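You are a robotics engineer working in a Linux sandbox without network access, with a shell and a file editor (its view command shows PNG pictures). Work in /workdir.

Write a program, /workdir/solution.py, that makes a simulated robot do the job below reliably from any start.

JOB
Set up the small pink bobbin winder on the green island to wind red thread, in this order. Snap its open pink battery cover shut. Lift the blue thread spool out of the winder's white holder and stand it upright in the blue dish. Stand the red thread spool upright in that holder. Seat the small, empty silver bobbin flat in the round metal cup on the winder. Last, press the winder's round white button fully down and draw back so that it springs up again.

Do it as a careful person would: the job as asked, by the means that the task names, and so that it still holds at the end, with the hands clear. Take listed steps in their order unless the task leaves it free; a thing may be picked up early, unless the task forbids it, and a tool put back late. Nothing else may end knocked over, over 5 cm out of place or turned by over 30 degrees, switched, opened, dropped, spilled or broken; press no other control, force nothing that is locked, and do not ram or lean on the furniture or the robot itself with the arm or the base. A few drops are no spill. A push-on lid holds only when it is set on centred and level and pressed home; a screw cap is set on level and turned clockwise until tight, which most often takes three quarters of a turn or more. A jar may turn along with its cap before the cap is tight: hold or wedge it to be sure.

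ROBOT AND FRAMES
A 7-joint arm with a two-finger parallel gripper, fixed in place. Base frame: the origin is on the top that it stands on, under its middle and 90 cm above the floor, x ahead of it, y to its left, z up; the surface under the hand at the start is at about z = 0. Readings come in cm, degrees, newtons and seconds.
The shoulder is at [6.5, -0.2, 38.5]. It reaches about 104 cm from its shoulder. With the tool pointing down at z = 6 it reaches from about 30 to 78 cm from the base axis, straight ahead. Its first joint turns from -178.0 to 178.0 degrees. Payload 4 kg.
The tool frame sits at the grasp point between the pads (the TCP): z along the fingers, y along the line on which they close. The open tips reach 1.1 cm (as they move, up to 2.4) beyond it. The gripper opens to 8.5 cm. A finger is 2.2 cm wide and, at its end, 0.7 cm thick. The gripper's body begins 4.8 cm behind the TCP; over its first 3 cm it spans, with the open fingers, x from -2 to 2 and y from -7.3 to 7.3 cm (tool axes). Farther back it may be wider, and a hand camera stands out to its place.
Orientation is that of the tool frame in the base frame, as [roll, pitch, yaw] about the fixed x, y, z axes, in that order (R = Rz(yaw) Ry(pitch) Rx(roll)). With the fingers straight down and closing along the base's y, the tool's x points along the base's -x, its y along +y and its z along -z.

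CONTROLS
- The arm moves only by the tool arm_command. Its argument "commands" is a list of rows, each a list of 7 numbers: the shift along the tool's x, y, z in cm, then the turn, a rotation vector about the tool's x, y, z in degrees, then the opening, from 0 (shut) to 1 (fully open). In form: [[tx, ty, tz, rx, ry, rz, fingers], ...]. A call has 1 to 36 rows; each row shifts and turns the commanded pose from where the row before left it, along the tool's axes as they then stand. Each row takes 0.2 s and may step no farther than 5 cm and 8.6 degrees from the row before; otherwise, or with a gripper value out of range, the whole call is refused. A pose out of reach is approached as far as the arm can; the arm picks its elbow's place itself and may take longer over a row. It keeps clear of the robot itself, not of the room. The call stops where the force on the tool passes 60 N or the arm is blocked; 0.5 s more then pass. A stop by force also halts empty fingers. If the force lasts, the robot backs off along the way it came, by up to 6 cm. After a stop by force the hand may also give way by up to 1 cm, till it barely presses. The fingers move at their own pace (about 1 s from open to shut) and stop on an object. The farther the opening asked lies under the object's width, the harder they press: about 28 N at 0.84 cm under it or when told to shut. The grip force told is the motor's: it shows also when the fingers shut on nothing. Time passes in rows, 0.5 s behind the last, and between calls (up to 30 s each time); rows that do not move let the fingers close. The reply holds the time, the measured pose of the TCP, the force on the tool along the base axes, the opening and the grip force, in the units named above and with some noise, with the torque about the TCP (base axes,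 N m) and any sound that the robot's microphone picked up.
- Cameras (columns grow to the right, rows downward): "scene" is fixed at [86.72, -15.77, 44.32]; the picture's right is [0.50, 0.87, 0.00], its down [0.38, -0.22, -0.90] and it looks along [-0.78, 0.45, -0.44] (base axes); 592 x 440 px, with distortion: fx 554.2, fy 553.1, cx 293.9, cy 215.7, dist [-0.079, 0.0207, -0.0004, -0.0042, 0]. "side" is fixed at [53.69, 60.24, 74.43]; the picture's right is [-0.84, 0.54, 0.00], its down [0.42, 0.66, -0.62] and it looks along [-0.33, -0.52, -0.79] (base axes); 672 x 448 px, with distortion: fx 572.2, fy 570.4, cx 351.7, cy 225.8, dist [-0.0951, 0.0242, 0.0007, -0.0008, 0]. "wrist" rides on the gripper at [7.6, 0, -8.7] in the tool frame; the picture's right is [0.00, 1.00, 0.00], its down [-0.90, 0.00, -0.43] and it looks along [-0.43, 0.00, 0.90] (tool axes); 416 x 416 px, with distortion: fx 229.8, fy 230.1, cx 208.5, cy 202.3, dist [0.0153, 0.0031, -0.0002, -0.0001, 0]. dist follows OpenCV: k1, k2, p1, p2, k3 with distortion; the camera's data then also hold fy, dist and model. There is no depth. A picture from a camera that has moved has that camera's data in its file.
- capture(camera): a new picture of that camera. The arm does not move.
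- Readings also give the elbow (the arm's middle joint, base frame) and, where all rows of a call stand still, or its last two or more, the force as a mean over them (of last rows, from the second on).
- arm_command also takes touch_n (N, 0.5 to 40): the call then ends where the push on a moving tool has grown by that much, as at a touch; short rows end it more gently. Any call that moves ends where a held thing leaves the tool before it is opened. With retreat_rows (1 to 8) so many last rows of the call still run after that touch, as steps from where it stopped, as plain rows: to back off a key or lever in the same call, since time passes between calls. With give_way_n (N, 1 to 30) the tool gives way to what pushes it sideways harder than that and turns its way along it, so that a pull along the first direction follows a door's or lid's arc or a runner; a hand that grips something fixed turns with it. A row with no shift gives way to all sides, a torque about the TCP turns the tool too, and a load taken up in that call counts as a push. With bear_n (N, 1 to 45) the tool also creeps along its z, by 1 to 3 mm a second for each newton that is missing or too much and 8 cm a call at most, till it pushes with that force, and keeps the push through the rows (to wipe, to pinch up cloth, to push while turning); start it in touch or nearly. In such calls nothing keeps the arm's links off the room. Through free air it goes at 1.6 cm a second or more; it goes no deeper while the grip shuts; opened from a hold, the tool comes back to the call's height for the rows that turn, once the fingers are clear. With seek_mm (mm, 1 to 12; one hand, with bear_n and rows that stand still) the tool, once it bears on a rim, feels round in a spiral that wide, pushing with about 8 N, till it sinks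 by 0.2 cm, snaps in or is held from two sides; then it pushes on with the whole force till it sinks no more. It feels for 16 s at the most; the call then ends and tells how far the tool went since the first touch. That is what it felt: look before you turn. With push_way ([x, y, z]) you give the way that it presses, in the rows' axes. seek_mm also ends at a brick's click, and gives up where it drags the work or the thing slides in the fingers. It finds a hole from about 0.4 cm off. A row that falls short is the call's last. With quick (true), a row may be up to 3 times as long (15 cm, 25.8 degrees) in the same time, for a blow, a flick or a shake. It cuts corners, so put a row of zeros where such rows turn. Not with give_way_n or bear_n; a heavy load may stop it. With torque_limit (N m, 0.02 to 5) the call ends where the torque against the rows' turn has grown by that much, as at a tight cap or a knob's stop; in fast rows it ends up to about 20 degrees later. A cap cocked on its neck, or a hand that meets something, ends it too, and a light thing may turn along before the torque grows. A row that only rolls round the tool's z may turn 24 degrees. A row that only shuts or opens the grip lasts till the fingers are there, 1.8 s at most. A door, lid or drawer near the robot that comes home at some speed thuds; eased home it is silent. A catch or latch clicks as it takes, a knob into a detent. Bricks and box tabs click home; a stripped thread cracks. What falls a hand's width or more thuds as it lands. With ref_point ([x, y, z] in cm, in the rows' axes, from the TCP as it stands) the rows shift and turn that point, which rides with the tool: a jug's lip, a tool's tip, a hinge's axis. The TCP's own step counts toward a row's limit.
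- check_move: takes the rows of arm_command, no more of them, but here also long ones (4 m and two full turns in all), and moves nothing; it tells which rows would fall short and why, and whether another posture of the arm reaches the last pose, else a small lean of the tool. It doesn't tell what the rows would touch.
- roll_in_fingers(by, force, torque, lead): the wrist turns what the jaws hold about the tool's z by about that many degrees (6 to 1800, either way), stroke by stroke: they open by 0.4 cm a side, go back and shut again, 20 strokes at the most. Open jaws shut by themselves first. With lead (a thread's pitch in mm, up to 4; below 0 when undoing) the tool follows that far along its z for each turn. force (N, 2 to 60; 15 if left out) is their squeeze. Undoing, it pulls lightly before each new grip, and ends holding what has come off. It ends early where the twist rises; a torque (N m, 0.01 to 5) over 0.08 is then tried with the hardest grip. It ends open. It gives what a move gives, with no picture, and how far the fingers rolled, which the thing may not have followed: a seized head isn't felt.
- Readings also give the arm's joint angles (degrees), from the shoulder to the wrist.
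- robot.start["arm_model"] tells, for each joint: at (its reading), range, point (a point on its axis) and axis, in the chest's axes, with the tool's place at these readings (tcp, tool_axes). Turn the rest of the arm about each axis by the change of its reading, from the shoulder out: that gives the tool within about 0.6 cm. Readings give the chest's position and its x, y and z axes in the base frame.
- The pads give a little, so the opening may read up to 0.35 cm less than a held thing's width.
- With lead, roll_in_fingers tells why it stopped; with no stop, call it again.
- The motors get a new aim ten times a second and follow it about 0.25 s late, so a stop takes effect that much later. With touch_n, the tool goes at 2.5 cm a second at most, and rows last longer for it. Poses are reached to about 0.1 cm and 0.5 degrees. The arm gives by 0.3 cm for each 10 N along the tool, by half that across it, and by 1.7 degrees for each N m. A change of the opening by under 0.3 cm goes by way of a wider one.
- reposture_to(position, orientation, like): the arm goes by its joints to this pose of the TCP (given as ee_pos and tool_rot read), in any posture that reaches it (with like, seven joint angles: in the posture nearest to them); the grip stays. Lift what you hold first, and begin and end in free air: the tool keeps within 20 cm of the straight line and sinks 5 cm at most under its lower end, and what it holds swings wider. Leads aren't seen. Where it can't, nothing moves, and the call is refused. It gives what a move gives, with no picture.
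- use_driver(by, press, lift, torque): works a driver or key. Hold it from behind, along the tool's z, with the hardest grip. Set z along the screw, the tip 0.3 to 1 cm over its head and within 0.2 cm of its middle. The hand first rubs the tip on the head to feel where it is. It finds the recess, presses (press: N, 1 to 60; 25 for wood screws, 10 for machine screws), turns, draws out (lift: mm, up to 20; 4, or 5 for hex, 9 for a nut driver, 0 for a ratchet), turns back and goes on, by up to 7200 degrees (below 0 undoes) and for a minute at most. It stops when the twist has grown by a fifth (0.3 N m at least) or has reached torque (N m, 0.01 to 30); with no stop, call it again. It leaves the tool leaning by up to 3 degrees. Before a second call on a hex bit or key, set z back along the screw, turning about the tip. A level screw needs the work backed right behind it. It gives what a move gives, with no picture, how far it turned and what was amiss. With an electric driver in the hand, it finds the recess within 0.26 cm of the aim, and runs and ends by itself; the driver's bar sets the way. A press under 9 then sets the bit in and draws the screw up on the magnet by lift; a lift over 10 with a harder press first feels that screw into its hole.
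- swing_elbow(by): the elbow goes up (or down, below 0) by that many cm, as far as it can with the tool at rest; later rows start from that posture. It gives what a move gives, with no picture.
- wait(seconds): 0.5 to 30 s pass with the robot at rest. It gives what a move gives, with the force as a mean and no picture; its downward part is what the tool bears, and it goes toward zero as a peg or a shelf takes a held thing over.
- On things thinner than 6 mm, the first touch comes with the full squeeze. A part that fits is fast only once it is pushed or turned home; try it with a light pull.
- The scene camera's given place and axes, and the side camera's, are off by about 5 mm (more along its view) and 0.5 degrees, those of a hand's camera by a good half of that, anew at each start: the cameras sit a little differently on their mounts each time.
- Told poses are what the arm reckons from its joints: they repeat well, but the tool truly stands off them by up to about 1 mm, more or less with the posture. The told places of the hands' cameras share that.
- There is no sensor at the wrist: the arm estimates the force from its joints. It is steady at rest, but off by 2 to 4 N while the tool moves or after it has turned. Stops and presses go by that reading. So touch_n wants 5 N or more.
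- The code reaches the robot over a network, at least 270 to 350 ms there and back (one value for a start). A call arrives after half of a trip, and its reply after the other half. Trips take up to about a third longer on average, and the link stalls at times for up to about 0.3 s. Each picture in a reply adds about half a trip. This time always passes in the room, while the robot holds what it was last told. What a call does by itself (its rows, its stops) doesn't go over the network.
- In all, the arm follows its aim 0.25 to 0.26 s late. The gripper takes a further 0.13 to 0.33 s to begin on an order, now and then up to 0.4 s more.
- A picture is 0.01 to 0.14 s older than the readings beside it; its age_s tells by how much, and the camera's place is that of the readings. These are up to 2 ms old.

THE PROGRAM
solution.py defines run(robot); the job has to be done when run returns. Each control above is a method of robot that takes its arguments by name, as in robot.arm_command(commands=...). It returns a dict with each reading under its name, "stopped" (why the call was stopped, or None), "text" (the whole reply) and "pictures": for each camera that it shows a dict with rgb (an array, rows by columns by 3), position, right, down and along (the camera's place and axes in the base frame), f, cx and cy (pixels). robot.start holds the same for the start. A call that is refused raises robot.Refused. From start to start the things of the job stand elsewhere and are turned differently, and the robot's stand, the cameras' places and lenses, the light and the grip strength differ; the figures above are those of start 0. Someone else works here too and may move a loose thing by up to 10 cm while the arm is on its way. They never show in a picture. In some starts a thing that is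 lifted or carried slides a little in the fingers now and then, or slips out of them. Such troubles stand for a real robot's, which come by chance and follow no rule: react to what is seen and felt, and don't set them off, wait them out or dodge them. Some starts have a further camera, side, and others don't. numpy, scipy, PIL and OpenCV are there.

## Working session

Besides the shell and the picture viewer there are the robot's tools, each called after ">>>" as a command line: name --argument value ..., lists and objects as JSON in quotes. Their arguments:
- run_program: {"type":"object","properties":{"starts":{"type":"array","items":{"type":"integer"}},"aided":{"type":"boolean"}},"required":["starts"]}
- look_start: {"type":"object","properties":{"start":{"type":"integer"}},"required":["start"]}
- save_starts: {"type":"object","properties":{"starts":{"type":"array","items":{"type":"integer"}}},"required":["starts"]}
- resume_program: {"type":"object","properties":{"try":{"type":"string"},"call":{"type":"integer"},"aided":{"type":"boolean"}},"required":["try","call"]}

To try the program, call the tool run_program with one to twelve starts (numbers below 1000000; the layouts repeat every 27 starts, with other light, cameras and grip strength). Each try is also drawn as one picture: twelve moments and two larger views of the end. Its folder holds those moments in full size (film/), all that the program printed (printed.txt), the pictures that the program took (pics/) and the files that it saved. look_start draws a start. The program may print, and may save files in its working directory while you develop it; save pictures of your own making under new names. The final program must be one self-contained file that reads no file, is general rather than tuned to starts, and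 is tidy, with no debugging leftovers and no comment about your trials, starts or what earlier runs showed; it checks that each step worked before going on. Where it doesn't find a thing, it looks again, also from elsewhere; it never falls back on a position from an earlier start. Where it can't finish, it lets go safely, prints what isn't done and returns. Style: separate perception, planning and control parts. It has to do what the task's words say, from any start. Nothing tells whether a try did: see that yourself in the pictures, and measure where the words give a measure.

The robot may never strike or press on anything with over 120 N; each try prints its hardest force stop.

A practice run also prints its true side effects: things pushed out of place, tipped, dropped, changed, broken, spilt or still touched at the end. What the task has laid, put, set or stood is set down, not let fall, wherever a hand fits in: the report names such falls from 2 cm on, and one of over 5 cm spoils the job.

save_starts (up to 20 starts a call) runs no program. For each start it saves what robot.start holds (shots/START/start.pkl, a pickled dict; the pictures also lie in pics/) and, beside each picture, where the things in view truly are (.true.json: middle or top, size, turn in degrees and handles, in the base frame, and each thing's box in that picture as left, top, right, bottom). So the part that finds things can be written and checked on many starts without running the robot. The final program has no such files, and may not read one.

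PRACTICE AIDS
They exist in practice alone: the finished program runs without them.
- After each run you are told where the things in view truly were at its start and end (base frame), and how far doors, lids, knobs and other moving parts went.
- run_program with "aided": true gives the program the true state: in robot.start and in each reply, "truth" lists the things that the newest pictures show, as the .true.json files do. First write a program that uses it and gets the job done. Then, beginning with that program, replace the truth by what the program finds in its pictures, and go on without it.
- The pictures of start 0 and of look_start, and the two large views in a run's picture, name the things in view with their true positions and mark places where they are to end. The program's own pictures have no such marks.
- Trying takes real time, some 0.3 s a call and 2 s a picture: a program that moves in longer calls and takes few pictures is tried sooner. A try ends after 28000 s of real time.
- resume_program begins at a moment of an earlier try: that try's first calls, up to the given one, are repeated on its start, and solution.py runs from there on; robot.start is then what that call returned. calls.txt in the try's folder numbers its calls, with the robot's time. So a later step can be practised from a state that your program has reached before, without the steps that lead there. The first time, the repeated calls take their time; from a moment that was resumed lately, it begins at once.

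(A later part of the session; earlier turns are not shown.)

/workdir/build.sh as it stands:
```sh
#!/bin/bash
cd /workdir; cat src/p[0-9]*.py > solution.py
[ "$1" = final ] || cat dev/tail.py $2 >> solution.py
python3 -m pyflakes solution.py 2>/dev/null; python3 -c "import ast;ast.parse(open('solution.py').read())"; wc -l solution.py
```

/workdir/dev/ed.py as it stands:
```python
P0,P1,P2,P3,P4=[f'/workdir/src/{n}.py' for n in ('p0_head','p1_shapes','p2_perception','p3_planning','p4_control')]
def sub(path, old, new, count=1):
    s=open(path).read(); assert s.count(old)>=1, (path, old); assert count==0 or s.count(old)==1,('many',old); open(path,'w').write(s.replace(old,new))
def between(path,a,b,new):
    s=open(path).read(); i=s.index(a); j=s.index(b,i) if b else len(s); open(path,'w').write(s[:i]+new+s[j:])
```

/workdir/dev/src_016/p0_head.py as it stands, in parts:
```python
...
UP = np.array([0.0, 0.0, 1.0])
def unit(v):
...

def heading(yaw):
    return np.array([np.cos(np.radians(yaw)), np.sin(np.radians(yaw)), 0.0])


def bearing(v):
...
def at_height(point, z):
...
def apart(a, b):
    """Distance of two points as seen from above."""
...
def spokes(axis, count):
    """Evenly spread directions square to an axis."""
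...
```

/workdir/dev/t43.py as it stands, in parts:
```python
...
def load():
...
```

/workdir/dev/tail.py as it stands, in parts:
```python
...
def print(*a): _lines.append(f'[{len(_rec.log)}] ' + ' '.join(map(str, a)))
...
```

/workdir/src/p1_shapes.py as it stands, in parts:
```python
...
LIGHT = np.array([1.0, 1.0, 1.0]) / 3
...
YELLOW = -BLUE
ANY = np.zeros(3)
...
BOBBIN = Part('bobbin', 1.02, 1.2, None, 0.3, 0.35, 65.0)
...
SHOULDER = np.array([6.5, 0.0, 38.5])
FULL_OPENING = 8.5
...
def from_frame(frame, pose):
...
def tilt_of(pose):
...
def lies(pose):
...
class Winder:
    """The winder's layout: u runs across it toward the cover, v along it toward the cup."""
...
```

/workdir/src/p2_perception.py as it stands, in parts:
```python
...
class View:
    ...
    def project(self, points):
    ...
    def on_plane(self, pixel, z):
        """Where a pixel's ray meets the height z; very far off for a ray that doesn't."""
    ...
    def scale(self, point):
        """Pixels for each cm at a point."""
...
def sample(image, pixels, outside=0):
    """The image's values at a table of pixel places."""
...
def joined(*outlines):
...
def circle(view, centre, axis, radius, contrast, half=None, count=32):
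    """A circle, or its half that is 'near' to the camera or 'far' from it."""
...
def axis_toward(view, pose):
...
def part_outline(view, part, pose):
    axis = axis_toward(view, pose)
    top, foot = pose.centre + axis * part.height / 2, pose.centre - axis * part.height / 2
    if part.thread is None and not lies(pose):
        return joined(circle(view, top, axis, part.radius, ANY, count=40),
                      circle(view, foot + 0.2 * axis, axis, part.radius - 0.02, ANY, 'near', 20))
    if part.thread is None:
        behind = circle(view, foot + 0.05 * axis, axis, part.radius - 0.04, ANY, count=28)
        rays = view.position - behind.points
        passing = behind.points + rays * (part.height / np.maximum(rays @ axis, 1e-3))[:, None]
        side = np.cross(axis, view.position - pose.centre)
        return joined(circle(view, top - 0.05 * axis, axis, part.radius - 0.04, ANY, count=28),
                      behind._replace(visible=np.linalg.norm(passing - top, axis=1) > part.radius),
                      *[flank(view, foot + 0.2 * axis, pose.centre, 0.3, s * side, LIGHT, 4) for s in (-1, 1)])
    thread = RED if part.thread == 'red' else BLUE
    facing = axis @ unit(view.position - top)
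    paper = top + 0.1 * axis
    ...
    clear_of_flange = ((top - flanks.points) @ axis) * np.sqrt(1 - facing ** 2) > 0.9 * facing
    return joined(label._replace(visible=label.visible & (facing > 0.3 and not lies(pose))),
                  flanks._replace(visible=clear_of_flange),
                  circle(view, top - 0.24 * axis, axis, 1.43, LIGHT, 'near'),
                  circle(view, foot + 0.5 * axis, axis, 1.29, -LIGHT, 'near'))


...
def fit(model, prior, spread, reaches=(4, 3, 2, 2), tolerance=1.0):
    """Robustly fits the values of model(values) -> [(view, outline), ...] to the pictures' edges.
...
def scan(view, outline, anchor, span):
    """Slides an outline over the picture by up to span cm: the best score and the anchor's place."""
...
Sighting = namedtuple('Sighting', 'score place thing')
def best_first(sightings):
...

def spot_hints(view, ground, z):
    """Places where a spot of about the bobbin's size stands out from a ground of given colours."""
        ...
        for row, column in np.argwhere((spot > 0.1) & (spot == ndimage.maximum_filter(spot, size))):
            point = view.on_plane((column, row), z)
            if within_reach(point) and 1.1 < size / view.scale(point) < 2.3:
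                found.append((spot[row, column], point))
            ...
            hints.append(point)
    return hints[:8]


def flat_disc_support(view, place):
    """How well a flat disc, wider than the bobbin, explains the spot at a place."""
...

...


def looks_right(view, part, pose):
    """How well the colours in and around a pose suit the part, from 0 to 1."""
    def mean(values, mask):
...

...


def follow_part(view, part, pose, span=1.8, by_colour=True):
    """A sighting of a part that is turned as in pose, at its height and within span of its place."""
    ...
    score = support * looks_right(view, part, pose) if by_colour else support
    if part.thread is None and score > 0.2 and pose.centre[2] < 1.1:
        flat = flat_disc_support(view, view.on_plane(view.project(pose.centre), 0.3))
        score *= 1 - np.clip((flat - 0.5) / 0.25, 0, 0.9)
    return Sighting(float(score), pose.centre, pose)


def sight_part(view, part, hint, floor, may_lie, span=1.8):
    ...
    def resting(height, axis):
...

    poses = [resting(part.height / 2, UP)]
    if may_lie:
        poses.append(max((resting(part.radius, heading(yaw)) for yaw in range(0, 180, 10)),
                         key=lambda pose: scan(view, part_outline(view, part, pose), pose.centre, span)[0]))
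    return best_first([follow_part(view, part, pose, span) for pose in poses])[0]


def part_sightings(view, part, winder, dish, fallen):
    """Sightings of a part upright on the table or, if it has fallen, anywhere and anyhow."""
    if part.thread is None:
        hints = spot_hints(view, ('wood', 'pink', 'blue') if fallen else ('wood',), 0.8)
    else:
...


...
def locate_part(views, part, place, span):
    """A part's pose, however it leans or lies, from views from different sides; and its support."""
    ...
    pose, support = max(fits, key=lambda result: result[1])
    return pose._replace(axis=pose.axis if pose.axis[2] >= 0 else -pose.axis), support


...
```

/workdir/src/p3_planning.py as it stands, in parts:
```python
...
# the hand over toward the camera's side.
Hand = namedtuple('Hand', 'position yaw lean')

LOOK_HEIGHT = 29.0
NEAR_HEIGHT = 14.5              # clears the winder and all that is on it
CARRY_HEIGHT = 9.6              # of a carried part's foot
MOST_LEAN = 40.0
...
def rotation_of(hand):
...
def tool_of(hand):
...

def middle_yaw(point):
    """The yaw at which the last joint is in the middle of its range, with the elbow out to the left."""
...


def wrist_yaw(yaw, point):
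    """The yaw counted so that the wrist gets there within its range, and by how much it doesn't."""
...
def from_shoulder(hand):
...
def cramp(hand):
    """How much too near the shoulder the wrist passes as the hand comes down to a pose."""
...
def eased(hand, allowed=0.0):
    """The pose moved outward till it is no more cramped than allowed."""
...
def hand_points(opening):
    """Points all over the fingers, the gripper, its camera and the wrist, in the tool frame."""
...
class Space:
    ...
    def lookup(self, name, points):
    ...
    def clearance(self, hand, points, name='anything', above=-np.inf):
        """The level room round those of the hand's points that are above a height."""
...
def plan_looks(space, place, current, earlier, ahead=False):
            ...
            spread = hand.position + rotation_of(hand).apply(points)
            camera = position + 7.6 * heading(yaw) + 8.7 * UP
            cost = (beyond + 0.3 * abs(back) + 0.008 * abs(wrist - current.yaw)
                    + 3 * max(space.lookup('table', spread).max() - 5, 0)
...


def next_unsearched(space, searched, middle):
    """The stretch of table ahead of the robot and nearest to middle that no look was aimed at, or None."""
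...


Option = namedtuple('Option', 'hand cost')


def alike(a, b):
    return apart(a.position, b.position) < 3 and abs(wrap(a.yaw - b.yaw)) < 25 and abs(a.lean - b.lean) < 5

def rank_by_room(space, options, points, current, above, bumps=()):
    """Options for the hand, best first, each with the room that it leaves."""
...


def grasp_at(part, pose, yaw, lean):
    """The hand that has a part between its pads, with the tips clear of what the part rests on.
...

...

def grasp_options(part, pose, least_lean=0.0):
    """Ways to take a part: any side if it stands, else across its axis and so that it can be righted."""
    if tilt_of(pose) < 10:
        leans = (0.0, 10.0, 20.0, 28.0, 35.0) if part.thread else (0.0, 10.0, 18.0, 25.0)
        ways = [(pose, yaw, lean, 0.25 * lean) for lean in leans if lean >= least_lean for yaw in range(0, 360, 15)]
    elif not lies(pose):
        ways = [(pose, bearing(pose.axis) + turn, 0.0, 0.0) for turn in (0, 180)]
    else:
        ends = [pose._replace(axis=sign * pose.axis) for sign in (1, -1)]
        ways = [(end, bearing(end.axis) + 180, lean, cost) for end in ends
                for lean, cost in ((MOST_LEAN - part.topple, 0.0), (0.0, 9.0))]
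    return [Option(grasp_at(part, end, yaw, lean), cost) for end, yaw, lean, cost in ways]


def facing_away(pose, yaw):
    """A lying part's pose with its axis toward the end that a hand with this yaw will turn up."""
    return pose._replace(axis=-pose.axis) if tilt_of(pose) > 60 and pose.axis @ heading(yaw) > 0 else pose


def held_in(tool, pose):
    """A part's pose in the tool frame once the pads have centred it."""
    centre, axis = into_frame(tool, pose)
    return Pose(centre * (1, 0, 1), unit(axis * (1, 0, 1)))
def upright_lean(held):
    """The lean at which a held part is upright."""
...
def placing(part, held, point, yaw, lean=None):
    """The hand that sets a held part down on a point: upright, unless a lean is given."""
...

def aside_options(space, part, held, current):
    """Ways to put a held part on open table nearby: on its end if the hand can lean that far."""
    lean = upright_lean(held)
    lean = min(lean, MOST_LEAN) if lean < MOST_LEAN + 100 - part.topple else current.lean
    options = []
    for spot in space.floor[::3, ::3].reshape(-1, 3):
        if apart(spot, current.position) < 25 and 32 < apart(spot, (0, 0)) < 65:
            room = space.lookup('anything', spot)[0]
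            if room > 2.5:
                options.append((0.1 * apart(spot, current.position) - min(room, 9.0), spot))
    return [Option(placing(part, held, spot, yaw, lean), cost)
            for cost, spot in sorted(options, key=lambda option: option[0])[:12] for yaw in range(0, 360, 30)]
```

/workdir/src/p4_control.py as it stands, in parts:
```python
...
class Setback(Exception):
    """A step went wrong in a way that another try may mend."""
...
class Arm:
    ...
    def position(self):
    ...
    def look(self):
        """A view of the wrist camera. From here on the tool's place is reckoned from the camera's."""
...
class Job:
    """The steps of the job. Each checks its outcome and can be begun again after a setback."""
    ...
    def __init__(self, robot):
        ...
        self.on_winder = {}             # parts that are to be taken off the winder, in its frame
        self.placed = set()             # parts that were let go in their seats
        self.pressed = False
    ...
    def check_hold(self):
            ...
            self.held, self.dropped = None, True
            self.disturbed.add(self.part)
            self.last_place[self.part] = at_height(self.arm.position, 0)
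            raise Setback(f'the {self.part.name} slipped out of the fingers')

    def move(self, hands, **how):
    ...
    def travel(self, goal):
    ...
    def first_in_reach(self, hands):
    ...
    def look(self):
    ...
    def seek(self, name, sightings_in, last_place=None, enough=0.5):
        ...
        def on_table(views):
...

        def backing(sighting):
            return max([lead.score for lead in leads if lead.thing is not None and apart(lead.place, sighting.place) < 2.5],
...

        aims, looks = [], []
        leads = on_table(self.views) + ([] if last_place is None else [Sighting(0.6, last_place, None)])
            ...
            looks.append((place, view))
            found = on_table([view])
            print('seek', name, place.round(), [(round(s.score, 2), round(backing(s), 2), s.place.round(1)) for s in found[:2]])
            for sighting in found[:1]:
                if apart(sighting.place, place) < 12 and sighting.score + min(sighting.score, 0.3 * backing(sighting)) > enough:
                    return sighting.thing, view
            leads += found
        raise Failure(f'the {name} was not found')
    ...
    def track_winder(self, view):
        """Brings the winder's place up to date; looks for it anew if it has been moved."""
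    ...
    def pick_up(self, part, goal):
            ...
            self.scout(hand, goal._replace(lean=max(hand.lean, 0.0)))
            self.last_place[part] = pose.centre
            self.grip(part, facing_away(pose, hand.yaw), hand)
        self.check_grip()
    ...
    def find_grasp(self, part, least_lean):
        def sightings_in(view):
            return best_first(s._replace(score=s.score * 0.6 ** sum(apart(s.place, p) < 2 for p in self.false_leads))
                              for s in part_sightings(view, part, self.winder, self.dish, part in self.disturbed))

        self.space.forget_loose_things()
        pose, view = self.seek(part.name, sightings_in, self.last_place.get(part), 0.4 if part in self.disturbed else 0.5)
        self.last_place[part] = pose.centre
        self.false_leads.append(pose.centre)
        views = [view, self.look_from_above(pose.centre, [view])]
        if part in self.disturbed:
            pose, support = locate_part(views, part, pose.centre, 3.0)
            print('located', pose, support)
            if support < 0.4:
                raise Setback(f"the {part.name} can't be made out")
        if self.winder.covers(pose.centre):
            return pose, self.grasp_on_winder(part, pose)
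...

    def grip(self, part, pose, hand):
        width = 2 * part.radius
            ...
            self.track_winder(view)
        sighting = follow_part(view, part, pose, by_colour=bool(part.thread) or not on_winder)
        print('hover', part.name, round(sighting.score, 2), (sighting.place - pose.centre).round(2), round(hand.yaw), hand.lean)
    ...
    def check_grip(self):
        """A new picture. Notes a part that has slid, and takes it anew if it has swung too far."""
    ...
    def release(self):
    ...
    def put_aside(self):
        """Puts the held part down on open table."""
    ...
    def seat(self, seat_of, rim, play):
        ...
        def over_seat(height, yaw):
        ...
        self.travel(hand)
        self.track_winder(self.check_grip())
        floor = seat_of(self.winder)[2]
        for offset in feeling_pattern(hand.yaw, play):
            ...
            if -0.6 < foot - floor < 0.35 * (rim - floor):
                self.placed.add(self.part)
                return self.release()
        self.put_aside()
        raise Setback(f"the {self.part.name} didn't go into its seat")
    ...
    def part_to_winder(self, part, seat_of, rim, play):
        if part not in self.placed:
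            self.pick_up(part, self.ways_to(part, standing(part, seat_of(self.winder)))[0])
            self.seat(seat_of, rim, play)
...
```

View /workdir/dev/a.png

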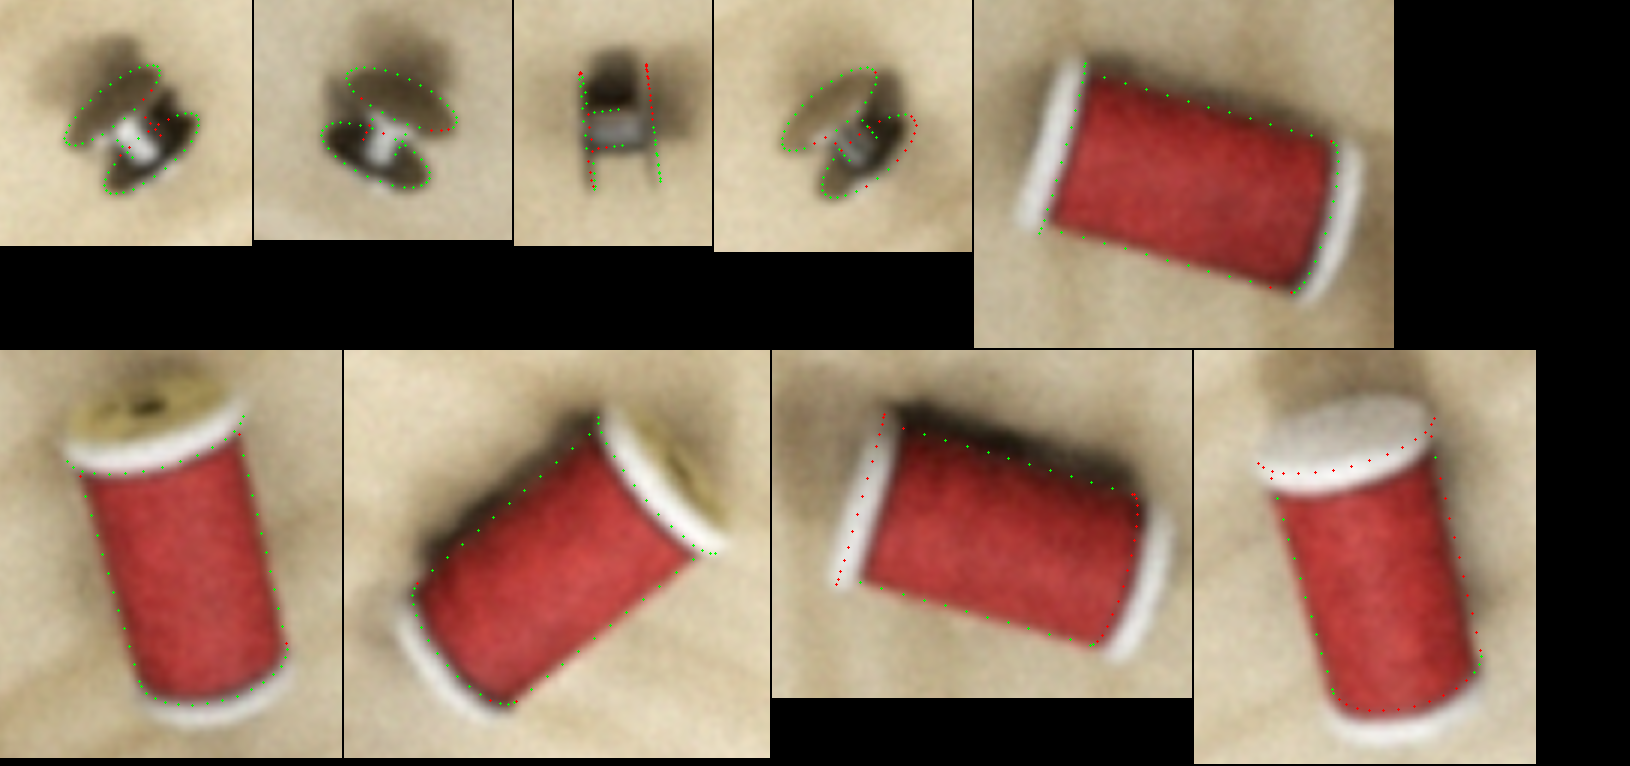

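```bash
cd /workdir && PYTHONPATH=dev python3 - <<'E'
from ed import *
sub(P2,'''    return joined(label._replace(visible=label.visible & (facing > 0.3 and not lies(pose))),
                  flanks._replace(visible=clear_of_flange),
                  circle(view, top - 0.24 * axis, axis, 1.43, LIGHT, 'near'),
                  circle(view, foot + 0.5 * axis, axis, 1.29, -LIGHT, 'near'))''','''    upper, lower = (0.36, 0.38) if lies(pose) else (0.24, 0.5)
    return joined(label._replace(visible=label.visible & (facing > 0.3 and not lies(pose))),
                  flanks._replace(visible=clear_of_flange),
                  circle(view, top - upper * axis, axis, 1.43, LIGHT, 'near'),
                  circle(view, foot + lower * axis, axis, 1.29, -LIGHT, 'near'))''')
sub(P2,"    return hints[:8]\n","    return hints\n")
sub(P2,'''def looks_right(view, part, pose):''','''def not_a_flat_disc(view, point):
    """Near 0 where a flat disc, wider than the bobbin, explains the spot at a point; else 1."""
    def rim(xy):
        return circle(view, at_height(xy, 0.3), UP, 1.4, ANY, count=40)

    place = view.on_plane(view.project(point), 0.3)
    _, place = scan(view, rim(place), place, 1.8)
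    xy, support = fit(lambda x: [(view, rim(x))], place[:2], (0.5, 0.5), (2, 2))
    inner = sample(view.oddness, view.project(at_height(xy, 0.3) + 1.15 * spokes(UP, 24))[None])
    return 1 - min(ramp(support * np.mean(inner > 0.3), 0.5, 0.75), 0.9)


def smudge_score(view, point):
    """From afar, a bobbin on its side is a small, dark and mottled spot on a clean ground."""
    grid = np.stack(np.meshgrid(*[np.linspace(-2.6, 2.6, 27)] * 2), -1)
    pixels, radius = view.project(point) + grid * view.scale(point), np.linalg.norm(grid, axis=2)
    light, in_sight = np.log(sample(view.rgb, pixels) @ LIGHT + 20), sample(view.hand, pixels, 1) == 0
    core, ring = radius < 1.05, (radius > 1.9) & (radius < 2.6) & in_sight
    if ring.sum() < 120 or not in_sight[radius < 1.5].all():
        return 0.0
    ground = np.median(light[ring])
    clean = (light > ground - 0.3) & (sum(sample(view.colours[c], pixels) for c in ('wood', 'pink', 'blue')) > 0)
    darkest, dark, brightest = np.percentile(light[core], (10, 20, 97))
    return (ramp(ground - dark, 0.3, 0.55) * ramp(ground - dark, 1.25, 1.0) * ramp(brightest - darkest, 0.3, 0.6)
            * ramp(clean[ring].mean(), 0.5, 0.95) * (1 - sample(view.colours['red'], pixels)[core].mean()))


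def looks_right(view, part, pose):''')
between(P2,"def flat_disc_support","def not_a_flat_disc","")
sub(P2,'''    if part.thread is None and score > 0.2 and pose.centre[2] < 1.1:
        flat = flat_disc_support(view, view.on_plane(view.project(pose.centre), 0.3))
        score *= 1 - np.clip((flat - 0.5) / 0.25, 0, 0.9)
''','''    if part.thread is None and by_colour and score > 0.2 and pose.centre[2] < 1.1:
        score *= not_a_flat_disc(view, pose.centre)
''')
sub(P2,'''    poses = [resting(part.height / 2, UP)]
    if may_lie:
        poses.append(max((resting(part.radius, heading(yaw)) for yaw in range(0, 180, 10)),
                         key=lambda pose: scan(view, part_outline(view, part, pose), pose.centre, span)[0]))
    return best_first([follow_part(view, part, pose, span) for pose in poses])[0]
''','''    found = [follow_part(view, part, resting(part.height / 2, UP), span)]
    if may_lie and part.thread:
        lying = max((resting(part.radius, heading(yaw)) for yaw in range(0, 180, 10)),
                    key=lambda pose: scan(view, part_outline(view, part, pose), pose.centre, span)[0])
        found.append(follow_part(view, part, lying, span))
    elif may_lie:
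        lying = resting(part.radius, heading(0))
        score = 0.85 * smudge_score(view, lying.centre)
        found.append(Sighting(score and score * not_a_flat_disc(view, lying.centre), lying.centre, lying))
    return best_first(found)[0]
''')
sub(P2,"hints = spot_hints(view, ('wood', 'pink', 'blue') if fallen else ('wood',), 0.8)","hints = spot_hints(view, ('wood', 'pink', 'blue'))[:18] if fallen else spot_hints(view, ('wood',))[:8]")
sub(P2,"def spot_hints(view, ground, z):","def spot_hints(view, ground):")
sub(P2,"point = view.on_plane((column, row), z)\n","point = view.on_plane((column, row), 0.8)\n")
sub(P2,'''    return pose._replace(axis=pose.axis if pose.axis[2] >= 0 else -pose.axis), support
''','''    way_up = label_side(views, part, pose) if part.thread and lies(pose) else pose.axis[2]
    return pose._replace(axis=pose.axis if way_up >= 0 else -pose.axis), support


def label_side(views, part, pose):
    """Positive if a lying spool's axis points to its top, which has a yellow label; its foot is white."""
    evidence = 0.0
    for view in views:
        axis = axis_toward(view, pose)
        end = pose.centre + axis * part.height / 2
        face = sample(view.rgb, view.project(end + 0.8 * spokes(axis, 12))[None])[0].mean(axis=0)
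        wood = np.median(view.rgb[view.colours['wood'] > 0], axis=0)
        yellowness = face @ YELLOW / (face @ LIGHT + 1) - wood @ YELLOW / (wood @ LIGHT + 1)
        evidence += yellowness * max(axis @ unit(view.position - end) - 0.1, 0.0) * (axis @ pose.axis)
    return evidence
''')
sub(P0,"def heading(yaw):",'''def ramp(value, zero_at, one_at):
    return float(np.clip((value - zero_at) / (one_at - zero_at), 0, 1))


def heading(yaw):''')
# planning
sub(P3,'''def next_unsearched(''','''def close_look_options(place, earlier):
    """Poses that show a place from nearby, each from a side that is as new as can be."""
    hands = [eased(Hand(at_height(place, CLOSE_HEIGHT) + back * heading(yaw), yaw, 0.0))
             for yaw in range(0, 360, 20) for back in (2, -4)]
    return [Option(hand, 0.3 * abs((hand.position - place) @ heading(hand.yaw) - 2)
                   + sum(max(14 - apart(camera_place(hand), other), 0) for other in earlier)) for hand in hands]


def next_unsearched(''')
sub(P3,"Option = namedtuple('Option', 'hand cost')\n\n\n","")
sub(P3,"Hand = namedtuple('Hand', 'position yaw lean')\n","Hand = namedtuple('Hand', 'position yaw lean')\nOption = namedtuple('Option', 'hand cost')\n")
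sub(P3,"CARRY_HEIGHT = 9.6 ","CLOSE_HEIGHT = 12.0             # the same, for the empty hand\nCARRY_HEIGHT = 9.6 ")
sub(P3,"            camera = position + 7.6 * heading(yaw) + 8.7 * UP\n","            camera = camera_place(hand)\n")
sub(P3,"def middle_yaw(point):",'''def camera_place(hand):
    return hand.position + rotation_of(hand).apply([7.6, 0.0, -8.7])


def middle_yaw(point):''')
between(P3,"def rank_by_room(","def grasp_at(",'''def strain(space, hand):
    """A cost for a pose that is near the arm's limits, or that leans the wrist toward something tall."""
    wrist_room = space.lookup('standing', at_height(SHOULDER + from_shoulder(hand), 20.0))[0]
    return (wrist_yaw(hand.yaw, hand.position)[1] + 3 * cramp(hand)
            + np.clip(7 - wrist_room, 0, 8) * abs(hand.lean) / MOST_LEAN)


def rank_by_room(space, options, points, current, above, bumps=()):
    """Options for the hand, best first, each with the room that it leaves."""
    sections = [points[np.digitize(points[:, 2], (-7.5, -3.0)) == k] for k in range(3)]
    ranked = []
    for hand, cost in options:
        hand = hand._replace(yaw=wrist_yaw(hand.yaw, hand.position)[0])
        rooms = np.array([space.clearance(hand, section, 'standing', above) for section in sections])
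        seen_room = np.clip(space.clearance(hand, points, 'anything', above), -1.0, 2.5)
        cost += (6 * np.maximum(1.5 - rooms, 0).sum() - 2 * seen_room - 0.5 * min(rooms.min(), 5.0)
                 + strain(space, hand) + 15 * sum(alike(hand, bump) for bump in bumps)
                 + 0.004 * abs(hand.yaw - current.yaw) + 0.01 * abs(hand.yaw - middle_yaw(hand.position)))
        ranked.append((cost, hand, rooms.min()))
    return [(hand, room) for _, hand, room in sorted(ranked, key=lambda entry: entry[0])]


''')
between(P3,"def grasp_options(","def held_in(",'''def grasp_options(part, pose, least_lean=0.0):
    """Ways to take a part: from any side if it stands, else across its axis. A lying one is best
    taken with the hand leaning back toward its top, so that it can be righted."""
    toward_top = bearing(pose.axis)
    if tilt_of(pose) < 10:
        leans = (0.0, 10.0, 20.0, 28.0, 35.0) if part.thread else (0.0, 10.0, 18.0, 25.0)
        ways = [(yaw, lean, 0.25 * lean) for lean in leans if lean >= least_lean for yaw in range(0, 360, 15)]
    elif lies(pose):
        ways = [(toward_top + turn, MOST_LEAN - part.topple, 0.0) for turn in ((180,) if part.thread else (0, 180))]
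        ways += [(toward_top + turn, 0.0, 14.0) for turn in (0, 180)]
    else:
        ways = [(toward_top + turn, 0.0, 0.0) for turn in (0, 180)]
    return [Option(grasp_at(part, pose, yaw, lean), cost) for yaw, lean, cost in ways]


def top_chosen(part, pose, yaw):
    """Either end of the bobbin will do as its top: for a lying one, that which this hand can turn up."""
    flip = part.thread is None and lies(pose) and pose.axis @ heading(yaw) > 0
    return pose._replace(axis=-pose.axis) if flip else pose


''')
between(P3,"def aside_options(",None,'''def aside_options(space, part, held, current):
    """Ways to put a held part on open table nearby: on its end if the hand can lean that far,
    else so that it lies well for the next grasp."""
    def option(spot, yaw, cost):
        hand = placing(part, held, spot, yaw, lean if can_stand else current.lean)
        next_grasps = [] if can_stand else grasp_options(part, from_frame(tool_of(hand), held))
        return Option(hand, cost + min((cost + strain(space, grasp) for grasp, cost in next_grasps), default=0.0))

    lean = float(np.clip(upright_lean(held), -50.0, MOST_LEAN))
    can_stand = abs(upright_lean(held) - lean) < 100 - part.topple
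    spots = []
    for spot in space.floor[::3, ::3].reshape(-1, 3):
        if apart(spot, current.position) < 30 and 30 < apart(spot, SHOULDER) < 60 and spot[0] > 0:
            room = space.lookup('anything', spot)[0]
            if room > 2.5:
                spots.append((0.1 * apart(spot, current.position) - min(room, 9.0), spot))
    return [option(spot, yaw, cost) for cost, spot in sorted(spots, key=lambda s: s[0])[:12] for yaw in range(0, 360, 30)]


''')
sub(P3,"min((cost + strain(space, grasp) for grasp, cost in next_grasps), default=0.0)","min((way.cost + strain(space, way.hand) for way in next_grasps), default=0.0)")
# control
sub(P4,"facing_away(pose, hand.yaw)","top_chosen(part, pose, hand.yaw)")
sub(P4,"self.last_place.get(part), 0.4 if part in self.disturbed else 0.5)","self.last_place.get(part))")
sub(P4,'''            pose, support = locate_part(views, part, pose.centre, 3.0)
            print('located', pose, support)
            if support < 0.4:
                raise Setback(f"the {part.name} can't be made out")
''','''            pose = self.make_out(part, pose.centre, views)
''')
sub(P4,'''    def grip(self, part, pose, hand):''','''    def make_out(self, part, place, high_views):
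        """How a part stands, leans or lies, from close looks at it."""
        views = []
        for _ in range(3):
            options = close_look_options(place, [view.position for view in views])
            hands = [hand for hand, room in self.ranked(options, hand_points(FULL_OPENING), -np.inf) if room > 1]
            if hands:
                self.travel(self.first_in_reach(hands))
                views.append(self.look())
        pose, support = locate_part(views if len(views) > 1 else views + high_views, part, place, 3.0)
        print('located', len(views), pose.centre.round(2), round(tilt_of(pose)), round(bearing(pose.axis)), round(support, 2))
        if support < 0.5:
            raise Setback(f"the {part.name} can't be made out")
        return pose

    def grip(self, part, pose, hand):''')
sub(P4,"by_colour=bool(part.thread) or not on_winder)","by_colour=bool(part.thread) or not (on_winder or lies(pose)))")
sub(P4,'''            found = on_table([view])
''','''            found = sorted(on_table([view]), key=belief, reverse=True)
''')
sub(P4,'''            print('seek', name, place.round(), [(round(s.score, 2), round(backing(s), 2), s.place.round(1)) for s in found[:2]])
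            for sighting in found[:1]:
                if apart(sighting.place, place) < 12 and sighting.score + min(sighting.score, 0.3 * backing(sighting)) > enough:
                    return sighting.thing, view
''','''            print('seek', name, place.round(), [(round(s.score, 2), round(belief(s), 2), s.place.round(1)) for s in found[:2]])
            if found and apart(found[0].place, place) < 12 and belief(found[0]) > enough:
                return found[0].thing, view
''')
between(P4,"        def backing(sighting):","        aims, looks = [], []",'''        def belief(sighting):
            backing = [lead.score for lead in leads if lead.thing is not None and apart(lead.place, sighting.place) < 2.5]
            return sighting.score + min(sighting.score, 0.3 * max(backing, default=0.0))

''')
sub(P4,"        self.disturbed.add(self.part)\n        self.release()\n","        self.disturbed.add(self.part)\n        self.placed.discard(self.part)\n        self.release()\n")
sub(P4,"                self.placed.add(self.part)\n                return self.release()","                return self.release()")
sub(P4,"            self.track_winder(self.check_grip())\n            above = over_seat(rim + 0.5, hand.yaw)","            self.placed.add(self.part)\n            self.track_winder(self.check_grip())\n            above = over_seat(rim + 0.5, hand.yaw)")
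sub(P4,"        if part not in self.placed:\n","        if self.held is not None or part not in self.placed:\n")
sub(P4,"# parts that were let go in their seats","# parts that are in their seats, unless still in the hand")
E
./build.sh; cd dev; cat > t45.py <<'E'
from t43 import *
n=0
for r,i,v,P,W in load():
    t=time.time(); S=part_sightings(v,BOBBIN,W,None,True); T=[s for s in S if apart(v.on_plane(v.project(s.place),1),P)<(1.3 if v.tool else 2.5)]; F=[s for s in S if not any(s is x for x in T)]
    if T or F and F[0].score>.3: print(r[2:3],i,'T',T and round(T[0].score,2),'F',[(round(s.score,2),s.place[:2].round().tolist(),round(tilt_of(s.thing))) for s in F[:2] if s.score>.3],round(time.time()-t,1))
E
python3 t45.py | awk '{printf "%s | ", $0; if (NR%2==0) print ""}'; python3 t44.py | tail -10
```

```text
1851 solution.py
5 178 T 0.16 F [(np.float64(0.62), [21.0, 34.0], 90), (0.4, [6.0, 27.0], 0)] 0.2 | 5 179 T 0.08 F [] 0.2 | 
5 185 T 0.19 F [(0.62, [34.0, 9.0], 0), (np.float64(0.31), [7.0, 20.0], 90)] 0.2 | 5 190 T 0.15 F [(0.31, [6.0, 27.0], 0)] 0.2 | 
5 191 T 0.08 F [] 0.2 | 5 197 T 0.83 F [(0.45, [12.0, -11.0], 0), (0.42, [12.0, -11.0], 0)] 0.2 | 
5 201 T [] F [(0.39, [23.0, 27.0], 0)] 0.2 | 5 206 T 0.55 F [] 0.2 | 
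5 213 T 0.13 F [] 0.2 | 5 214 T 0.08 F [] 0.2 | 
5 229 T 0.51 F [(np.float64(0.36), [26.0, 33.0], 90), (0.31, [10.0, 21.0], 0)] 0.2 | 5 236 T [] F [(0.43, [36.0, -12.0], 0), (0.42, [22.0, 48.0], 0)] 0.2 | 
5 240 T 0.19 F [(np.float64(0.54), [31.0, 30.0], 90)] 0.2 | 5 247 T 0.54 F [(np.float64(0.57), [28.0, 27.0], 90), (np.float64(0.36), [22.0, 31.0], 90)] 0.2 | 
5 249 T 0.09 F [] 0.2 | 5 250 T 0.08 F [] 0.2 | 
5 256 T 0.25 F [] 0.2 | 5 260 T [] F [(0.37, [-6.0, 24.0], 0)] 0.1 | 
5 261 T 0.16 F [(0.42, [6.0, 27.0], 0)] 0.2 | 5 262 T 0.19 F [] 0.2 | 
5 273 T 0.85 F [] 0.2 | 5 276 T 0.76 F [(0.79, [34.0, 9.0], 0), (np.float64(0.37), [31.0, 31.0], 90)] 0.2 | 
5 280 T 0.85 F [(np.float64(0.74), [33.0, 34.0], 90)] 0.2 | 5 283 T 0.85 F [(0.5, [25.0, 3.0], 0)] 0.2 | 
5 284 T 0.1 F [(0.44, [7.0, 27.0], 0), (np.float64(0.44), [21.0, 34.0], 90)] 0.2 | 5 285 T 0.08 F [] 0.2 | 
5 288 T 0.07 F [(np.float64(0.68), [60.0, 26.0], 90), (0.43, [13.0, 56.0], 0)] 0.2 | 5 291 T [] F [(np.float64(0.78), [59.0, 26.0], 90), (0.3, [51.0, 6.0], 0)] 0.2 | 
5 294 T [] F [(np.float64(0.6), [60.0, 25.0], 90), (np.float64(0.51), [56.0, 39.0], 90)] 0.2 | 5 304 T [] F [(np.float64(0.85), [68.0, 23.0], 90), (np.float64(0.74), [57.0, 30.0], 90)] 0.2 | 
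5 308 T 0.14 F [(0.34, [6.0, 27.0], 0), (np.float64(0.3), [5.0, 19.0], 90)] 0.2 | 5 309 T 0.08 F [] 0.2 | 
5 316 T 0.85 F [(np.float64(0.69), [63.0, 24.0], 90), (np.float64(0.56), [56.0, 38.0], 90)] 0.2 | 5 319 T [] F [(np.float64(0.73), [56.0, 33.0], 90), (np.float64(0.48), [56.0, 39.0], 90)] 0.2 | 
5 327 T 0.39 F [] 0.1 | 5 344 T [] F [(np.float64(0.62), [60.0, 20.0], 90), (np.float64(0.4), [68.0, 24.0], 90)] 0.2 | 
7 96 T 0.85 F [(np.float64(0.31), [53.0, -9.0], 90), (np.float64(0.31), [58.0, -17.0], 90)] 0.2 | 7 97 T 0.85 F [(0.31, [64.0, -19.0], 0)] 0.2 | 
7 98 T 0.85 F [(0.36, [-0.0, -32.0], 0), (np.float64(0.3), [53.0, -9.0], 90)] 0.2 | 7 99 T 0.85 F [] 0.2 | 
7 105 T 0.85 F [] 0.2 | 7 111 T 0.85 F [] 0.2 | 
7 116 T 0.85 F [(np.float64(0.44), [38.0, -17.0], 90)] 0.2 | 7 119 T 0.85 F [(0.36, [33.0, 16.0], 0), (np.float64(0.32), [47.0, -14.0], 90)] 0.3 | 
7 122 T 0.85 F [(np.float64(0.32), [39.0, -17.0], 90)] 0.2 | 7 125 T 0.85 F [(np.float64(0.73), [40.0, -17.0], 90), (np.float64(0.65), [41.0, -18.0], 90)] 0.2 | 
7 126 T 0.76 F [(np.float64(0.37), [37.0, -28.0], 90), (np.float64(0.37), [58.0, -17.0], 90)] 0.2 | 4 189 T 0.85 F [] 0.2 | 
4 193 T 0.85 F [(0.39, [-5.0, 34.0], 0)] 0.2 | 4 196 T 0.85 F [] 0.2 | 
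4 199 T 0.85 F [(0.34, [-5.0, 33.0], 0)] 0.2 | 4 213 T [] F [(0.4, [6.0, 27.0], 0)] 0.2 | 
4 214 T 0.85 F [] 0.2 | 4 248 T [] F [(np.float64(0.67), [31.0, 31.0], 90), (0.31, [18.0, 4.0], 0)] 0.2 | 
4 249 T [] F [(0.38, [6.0, 27.0], 0)] 0.2 | 4 250 T 0.85 F [] 0.2 | 
4 260 T 0.85 F [(0.33, [33.0, 24.0], 0)] 0.2 | (174, 177) 0.95 [ 0.14 -0.04  0.02] tilt 90 yaw 23 0.7
(174, 180) 0.89 [ 0.12 -0.04  0.08] tilt 89 yaw 23 0.7
(174, 183) 0.93 [ 0.15  0.02 -0.01] tilt 89 yaw 23 0.7
(174, 186) 0.85 [0.14 0.03 0.04] tilt 89 yaw 23 0.8
(177, 180) 0.94 [ 0.16  0.01 -0.02] tilt 90 yaw 23 0.8
(177, 183) 0.92 [ 0.16  0.02 -0.01] tilt 89 yaw 23 0.8
(174, 177, 180) 0.94 [ 0.13 -0.03  0.04] tilt 90 yaw 23 1.2
[(0.8, array([ 21.8, -26. ,   1.4]), 90, 20)]
[(0.67, array([ 21.8, -25.7,   1.4]), 90, 20), (0.27, array([ 36.6, -29.6,   5. ]), 90, 50)]
[(0.87, array([ 21.8, -26. ,   1.4]), 90, 20), (0.13, array([ 50.6, -40.8,   1.4]), 90, 140)]
```

```bash
cd /workdir && PYTHONPATH=dev python3 - <<'E'
from ed import *
sub(P2,'''        score = 0.85 * smudge_score(view, lying.centre)
        found.append(Sighting(score and score * not_a_flat_disc(view, lying.centre), lying.centre, lying))
''','''        trust = 0.85 if floor < Winder.TOP else 0.55    # The winder has spots of its own.
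        found.append(Sighting(trust * smudge_score(view, lying.centre), lying.centre, lying))
''')
sub(P2,'''    return (ramp(ground - dark, 0.3, 0.55) * ramp(ground - dark, 1.25, 1.0) * ramp(brightest - darkest, 0.3, 0.6)
            * ramp(clean[ring].mean(), 0.5, 0.95) * (1 - sample(view.colours['red'], pixels)[core].mean()))''','''    alone = ramp(clean[ring].mean(), 0.5, 0.9) * ramp(np.mean(light[ring] < ground - 0.6), 0.07, 0.01)
    mottled = ramp(brightest - darkest, 0.35, 0.6) * (1 - float(sample(view.colours['red'], pixels)[core].mean()))
    return alone * mottled * ramp(ground - dark, 0.3, 0.55) * ramp(ground - dark, 1.2, 0.95)''')
sub(P4,'''        def sightings_in(view):
            return best_first(s._replace(score=s.score * 0.6 ** sum(apart(s.place, p) < 2 for p in self.false_leads))
                              for s in part_sightings(view, part, self.winder, self.dish, part in self.disturbed))
''','''        def odds(place):
            way = apart(place, self.last_place.get(part, place))
            return 0.55 ** sum(apart(place, lead) < 2.5 for lead in self.false_leads) / (1 + (way / 70) ** 2)

        def sightings_in(view):
            found = part_sightings(view, part, self.winder, self.dish, part in self.disturbed)
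            return [sighting._replace(score=sighting.score * odds(sighting.place)) for sighting in found]
''')
sub(P4,'''        self.last_place[part] = pose.centre
        self.false_leads.append''','''        self.false_leads.append''')
E
cd dev; python3 t45.py | sed 's/np.float64//g' | awk '{printf "%s | ", $0; if (NR%3==0) print ""}' | cut -c1-260
```

```text
5 178 T 0.45 F [(0.4, [6.0, 27.0], 0)] 0.2 | 5 179 T 0.85 F [] 0.2 | 5 185 T 0.85 F [(0.62, [34.0, 9.0], 0)] 0.2 | 
5 190 T 0.37 F [(0.31, [6.0, 27.0], 0)] 0.2 | 5 191 T 0.85 F [] 0.2 | 5 197 T 0.85 F [(0.45, [12.0, -11.0], 0), (0.42, [12.0, -11.0], 0)] 0.2 | 
5 201 T [] F [(0.39, [23.0, 27.0], 0)] 0.2 | 5 206 T 0.73 F [] 0.2 | 5 213 T 0.33 F [] 0.2 | 
5 214 T 0.85 F [] 0.2 | 5 229 T 0.85 F [(0.31, [10.0, 21.0], 0)] 0.2 | 5 236 T [] F [(0.43, [36.0, -12.0], 0), (0.42, [22.0, 48.0], 0)] 0.2 | 
5 240 T 0.85 F [(0.33, [34.0, 9.0], 90)] 0.2 | 5 247 T 0.17 F [(0.35, [28.0, 27.0], 90)] 0.2 | 5 249 T 0.65 F [] 0.2 | 
5 250 T 0.85 F [] 0.2 | 5 256 T 0.85 F [] 0.2 | 5 260 T [] F [(0.37, [-6.0, 24.0], 0)] 0.1 | 
5 261 T 0.44 F [(0.42, [6.0, 27.0], 0)] 0.2 | 5 262 T 0.85 F [] 0.2 | 5 273 T 0.85 F [] 0.2 | 
5 276 T 0.85 F [(0.79, [34.0, 9.0], 0)] 0.2 | 5 280 T 0.85 F [(0.42, [33.0, 34.0], 90)] 0.2 | 5 283 T 0.85 F [(0.5, [25.0, 3.0], 0)] 0.2 | 
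5 284 T 0.23 F [(0.44, [7.0, 27.0], 0)] 0.2 | 5 285 T 0.85 F [] 0.2 | 5 288 T 0.54 F [(0.43, [13.0, 56.0], 0), (0.38, [60.0, 26.0], 90)] 0.2 | 
5 291 T [] F [(0.3, [51.0, 6.0], 0)] 0.2 | 5 294 T [] F [(0.42, [58.0, 29.0], 0)] 0.2 | 5 304 T [] F [(0.85, [68.0, 23.0], 90)] 0.2 | 
5 308 T 0.32 F [(0.34, [6.0, 27.0], 0)] 0.2 | 5 309 T 0.85 F [] 0.2 | 5 316 T 0.85 F [(0.56, [63.0, 24.0], 90), (0.42, [58.0, 29.0], 0)] 0.2 | 
5 319 T [] F [(0.31, [38.0, 50.0], 0)] 0.2 | 5 344 T [] F [(0.35, [68.0, 24.0], 90)] 0.2 | 7 96 T 0.85 F [] 0.2 | 
7 97 T 0.85 F [(0.31, [64.0, -19.0], 0)] 0.2 | 7 98 T 0.85 F [(0.36, [-0.0, -32.0], 0)] 0.2 | 7 99 T 0.85 F [] 0.2 | 
7 105 T 0.85 F [] 0.2 | 7 111 T 0.85 F [] 0.2 | 7 116 T 0.85 F [] 0.2 | 
7 119 T 0.85 F [(0.36, [33.0, 16.0], 0)] 0.2 | 7 122 T 0.85 F [] 0.2 | 7 125 T 0.85 F [(0.58, [40.0, -17.0], 90), (0.42, [31.0, -12.0], 0)] 0.2 | 
7 126 T 0.85 F [] 0.2 | 4 189 T 0.85 F [] 0.2 | 4 193 T 0.85 F [(0.39, [-5.0, 34.0], 0)] 0.1 | 
4 196 T 0.85 F [] 0.2 | 4 199 T 0.85 F [(0.34, [-5.0, 33.0], 0)] 0.1 | 4 213 T [] F [(0.4, [6.0, 27.0], 0)] 0.2 | 
4 214 T 0.85 F [] 0.2 | 4 248 T [] F [(0.33, [34.0, 9.0], 90), (0.31, [31.0, 31.0], 90)] 0.2 | 4 249 T [] F [(0.38, [6.0, 27.0], 0)] 0.2 | 
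4 250 T 0.85 F [] 0.2 | 4 260 T 0.68 F [(0.33, [33.0, 24.0], 0)] 0.2 | 
```

```bash
cd /workdir && cat > dev/x_lay.py <<'E'
# lays parts on their side before the normal step takes them
_pick = Job.pick_up; _done = set()
def _pick_up(self, part, goal):
    global upright_lean
    if part not in _done and part.name in LAY:
        _done.add(part)
        _pick(self, part, goal._replace(lean=25.0) if part is BOBBIN else goal)
        real = upright_lean; upright_lean = lambda held: -50.0
        try: self.put_aside()
        finally: upright_lean = real
        print('LAID', part.name, self.arm.position.round(1)); self.dropped = True
        raise Setback('laid down for the test')
    return _pick(self, part, goal)
Job.pick_up = _pick_up
LAY = ('blue spool', 'red spool', 'bobbin')
E
./build.sh dev dev/x_lay.py
```

```text
1870 solution.py
```

>>> run_program --starts '[57,46]' --aided true

```text
start 57: the program ran to its end; ended at 1132 s after 485 calls; force stops 0; side effects: spool blue tipped; picture: runs/018_start57/film.png
truly, at the start (base frame, cm): winder battery cover middle [40.0, 1.0, 7.2], turned to 90.0 degrees (shut 0.0, open 90.0); thread spool middle [36.5, -0.5, 6.1], turned 0.0 degrees; button dish middle [34.2, 20.2, 1.8], turned 100.0 degrees; thread spool middle [40.8, -14.7, 2.5], turned -26.0 degrees; winder spool holder top [36.5, -0.5, 3.6], turned 90.0 degrees; empty bobbin middle [52.6, 8.8, 0.6], turned 82.0 degrees; inside of the winder spindle top [36.5, 8.5, 4.1], turned 90.0 degrees; winder button middle [40.7, 8.8, 3.9], slid to -0.0 (shut 0.0, open 0.3); winder spindle middle [36.5, 8.5, 4.1], turned to 0.0 degrees (shut 0.0, open 360.0); bobbin winder middle [38.3, 4.0, 3.0], turned 90.0 degrees; rechargeable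 battery middle [40.9, 1.1, 4.3], turned 90.0 degrees
truly, at the end (base frame, cm): winder battery cover middle [41.6, 0.9, 5.0], turned to -0.0 degrees (shut 0.0, open 90.0); thread spool middle [51.2, 20.0, 1.4], turned 60.0 degrees; button dish middle [34.2, 20.2, 1.8], turned 100.0 degrees; thread spool middle [40.8, -14.7, 2.5], turned -26.0 degrees; winder spool holder top [36.5, -0.5, 3.6], turned 89.0 degrees; empty bobbin middle [52.6, 8.8, 0.6], turned 82.0 degrees; inside of the winder spindle top [36.6, 8.5, 4.1], turned 89.0 degrees; winder button middle [40.8, 8.7, 3.9], slid to -0.0 (shut 0.0, open 0.3); heat press switch middle [68.6, 3.9, 15.9], turned to -0.0 degrees (shut 0.0, open 50.0); winder spindle middle [36.6, 8.5, 4.1], turned to 0.0 degrees (shut 0.0, open 360.0); heat press dial middle [68.6, 9.1, 5.5], turned to 0.0 degrees (shut 0.0, open 180.0); bobbin winder middle [38.4, 4.0, 3.0], turned 89.0 degrees; heat press middle [83.7, -3.5, 8.5], turned -180.0 degrees
truly, parts that move: winder battery cover turns from 0 (shut) to 90 (open) degrees: 90 at the start, -0 to 90 on the way, -0 at the end; winder button slides from 0 (shut) to 3 (open) mm: -0 at the start, -0 to -0 on the way, -0 at the end; winder spindle turns from 0 (shut) to 360 (open) degrees: 0 at the start, 0 to 0 on the way, 0 at the end; heat press switch turns from 0 (shut) to 50 (open) degrees: -0 at the start, -0 to -0 on the way, -0 at the end; heat press dial turns from 0 (shut) to 180 (open) degrees: 0 at the start, 0 to 0 on the way, 0 at the end; winder battery bay spring slides from 0 (shut) to 3 (open) mm: 1.7 at the start, 1.7 to 1.7 on the way, 1.7 at the end; heat press lid turns from 0 (shut) to 58 (open) degrees: 57.7 at the start, 57.7 to 57.7 on the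 way, 57.7 at the end

start 46: the program ran to its end; ended at 1043 s after 460 calls; force stops 0; side effects: spool blue tipped; picture: runs/018_start46/film.png
truly, at the start (base frame, cm): winder battery cover middle [32.3, 6.0, 7.2], turned to 90.0 degrees (shut 0.0, open 90.0); thread spool middle [28.8, 4.5, 6.1], turned 0.0 degrees; button dish middle [46.1, 6.2, 1.8], turned 129.0 degrees; thread spool middle [44.6, -11.9, 2.5], turned -36.0 degrees; winder spool holder top [28.8, 4.5, 3.6], turned 90.0 degrees; empty bobbin middle [27.8, 29.6, 0.6], turned 173.0 degrees; inside of the winder spindle top [28.8, 13.5, 4.1], turned 90.0 degrees; winder button middle [33.0, 13.8, 3.9], slid to -0.0 (shut 0.0, open 0.3); heat press plug middle [59.5, -20.8, 12.7], turned 180.0 degrees; heat press cord middle [62.1, -14.5, 2.5]; heat press switch middle [68.6, 8.9, 15.9], turned to -0.0 degrees (shut 0.0, open 50.0); rechargeable battery middle [33.2, 6.1, 4.3], turned 90.0 degrees; heat press lid middle [89.0, 0.0, 28.5], turned to 57.7 degrees (shut 0.0, open 58.0); bobbin winder middle [30.6, 9.0, 3.0], turned 90.0 degrees; heat press dial middle [68.6, 14.1, 5.5], turned to 0.0 degrees (shut 0.0, open 180.0); heat press middle [83.7, 1.5, 8.5], turned -180.0 degrees
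truly, at the end (base frame, cm): winder battery cover middle [33.9, 6.0, 5.0], turned to -0.0 degrees (shut 0.0, open 90.0); thread spool middle [54.1, -7.0, 1.4], turned 30.0 degrees; button dish middle [46.1, 6.2, 1.8], turned 129.0 degrees; thread spool middle [44.6, -11.9, 2.5], turned -36.0 degrees; winder spool holder top [28.8, 4.5, 3.6], turned 90.0 degrees; empty bobbin middle [27.8, 29.6, 0.6], turned 173.0 degrees; inside of the winder spindle top [28.8, 13.5, 4.1], turned 90.0 degrees; winder button middle [33.0, 13.8, 3.9], slid to -0.0 (shut 0.0, open 0.3); heat press plug middle [59.5, -20.8, 12.7], turned 180.0 degrees; heat press switch middle [68.6, 8.9, 15.9], turned to -0.0 degrees (shut 0.0, open 50.0); heat press cord middle [62.1, -14.5, 2.5]; heat press dial middle [68.6, 14.1, 5.5], turned to 0.0 degrees (shut 0.0, open 180.0); heat press middle [83.7, 1.5, 8.5], turned -180.0 degrees; bobbin winder middle [30.6, 9.0, 3.0], turned 90.0 degrees; heat press lid middle [89.0, 0.0, 28.5], turned to 57.7 degrees (shut 0.0, open 58.0); winder spindle middle [28.8, 13.5, 4.1], turned to -0.0 degrees (shut 0.0, open 360.0)
truly, parts that move: winder battery cover turns from 0 (shut) to 90 (open) degrees: 90 at the start, -0 to 90 on the way, -0 at the end; winder button slides from 0 (shut) to 3 (open) mm: -0 at the start, -0 to -0 on the way, -0 at the end; heat press switch turns from 0 (shut) to 50 (open) degrees: -0 at the start, -0 to -0 on the way, -0 at the end; heat press lid turns from 0 (shut) to 58 (open) degrees: 57.7 at the start, 57.7 to 57.7 on the way, 57.7 at the end; heat press dial turns from 0 (shut) to 180 (open) degrees: 0 at the start, 0 to 0 on the way, 0 at the end; winder spindle turns from 0 (shut) to 360 (open) degrees: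 0 at the start, 0 to 0 on the way, -0 at the end; winder battery bay spring slides from 0 (shut) to 3 (open) mm: 1.7 at the start, 1.7 to 1.7 on the way, 1.7 at the end
```

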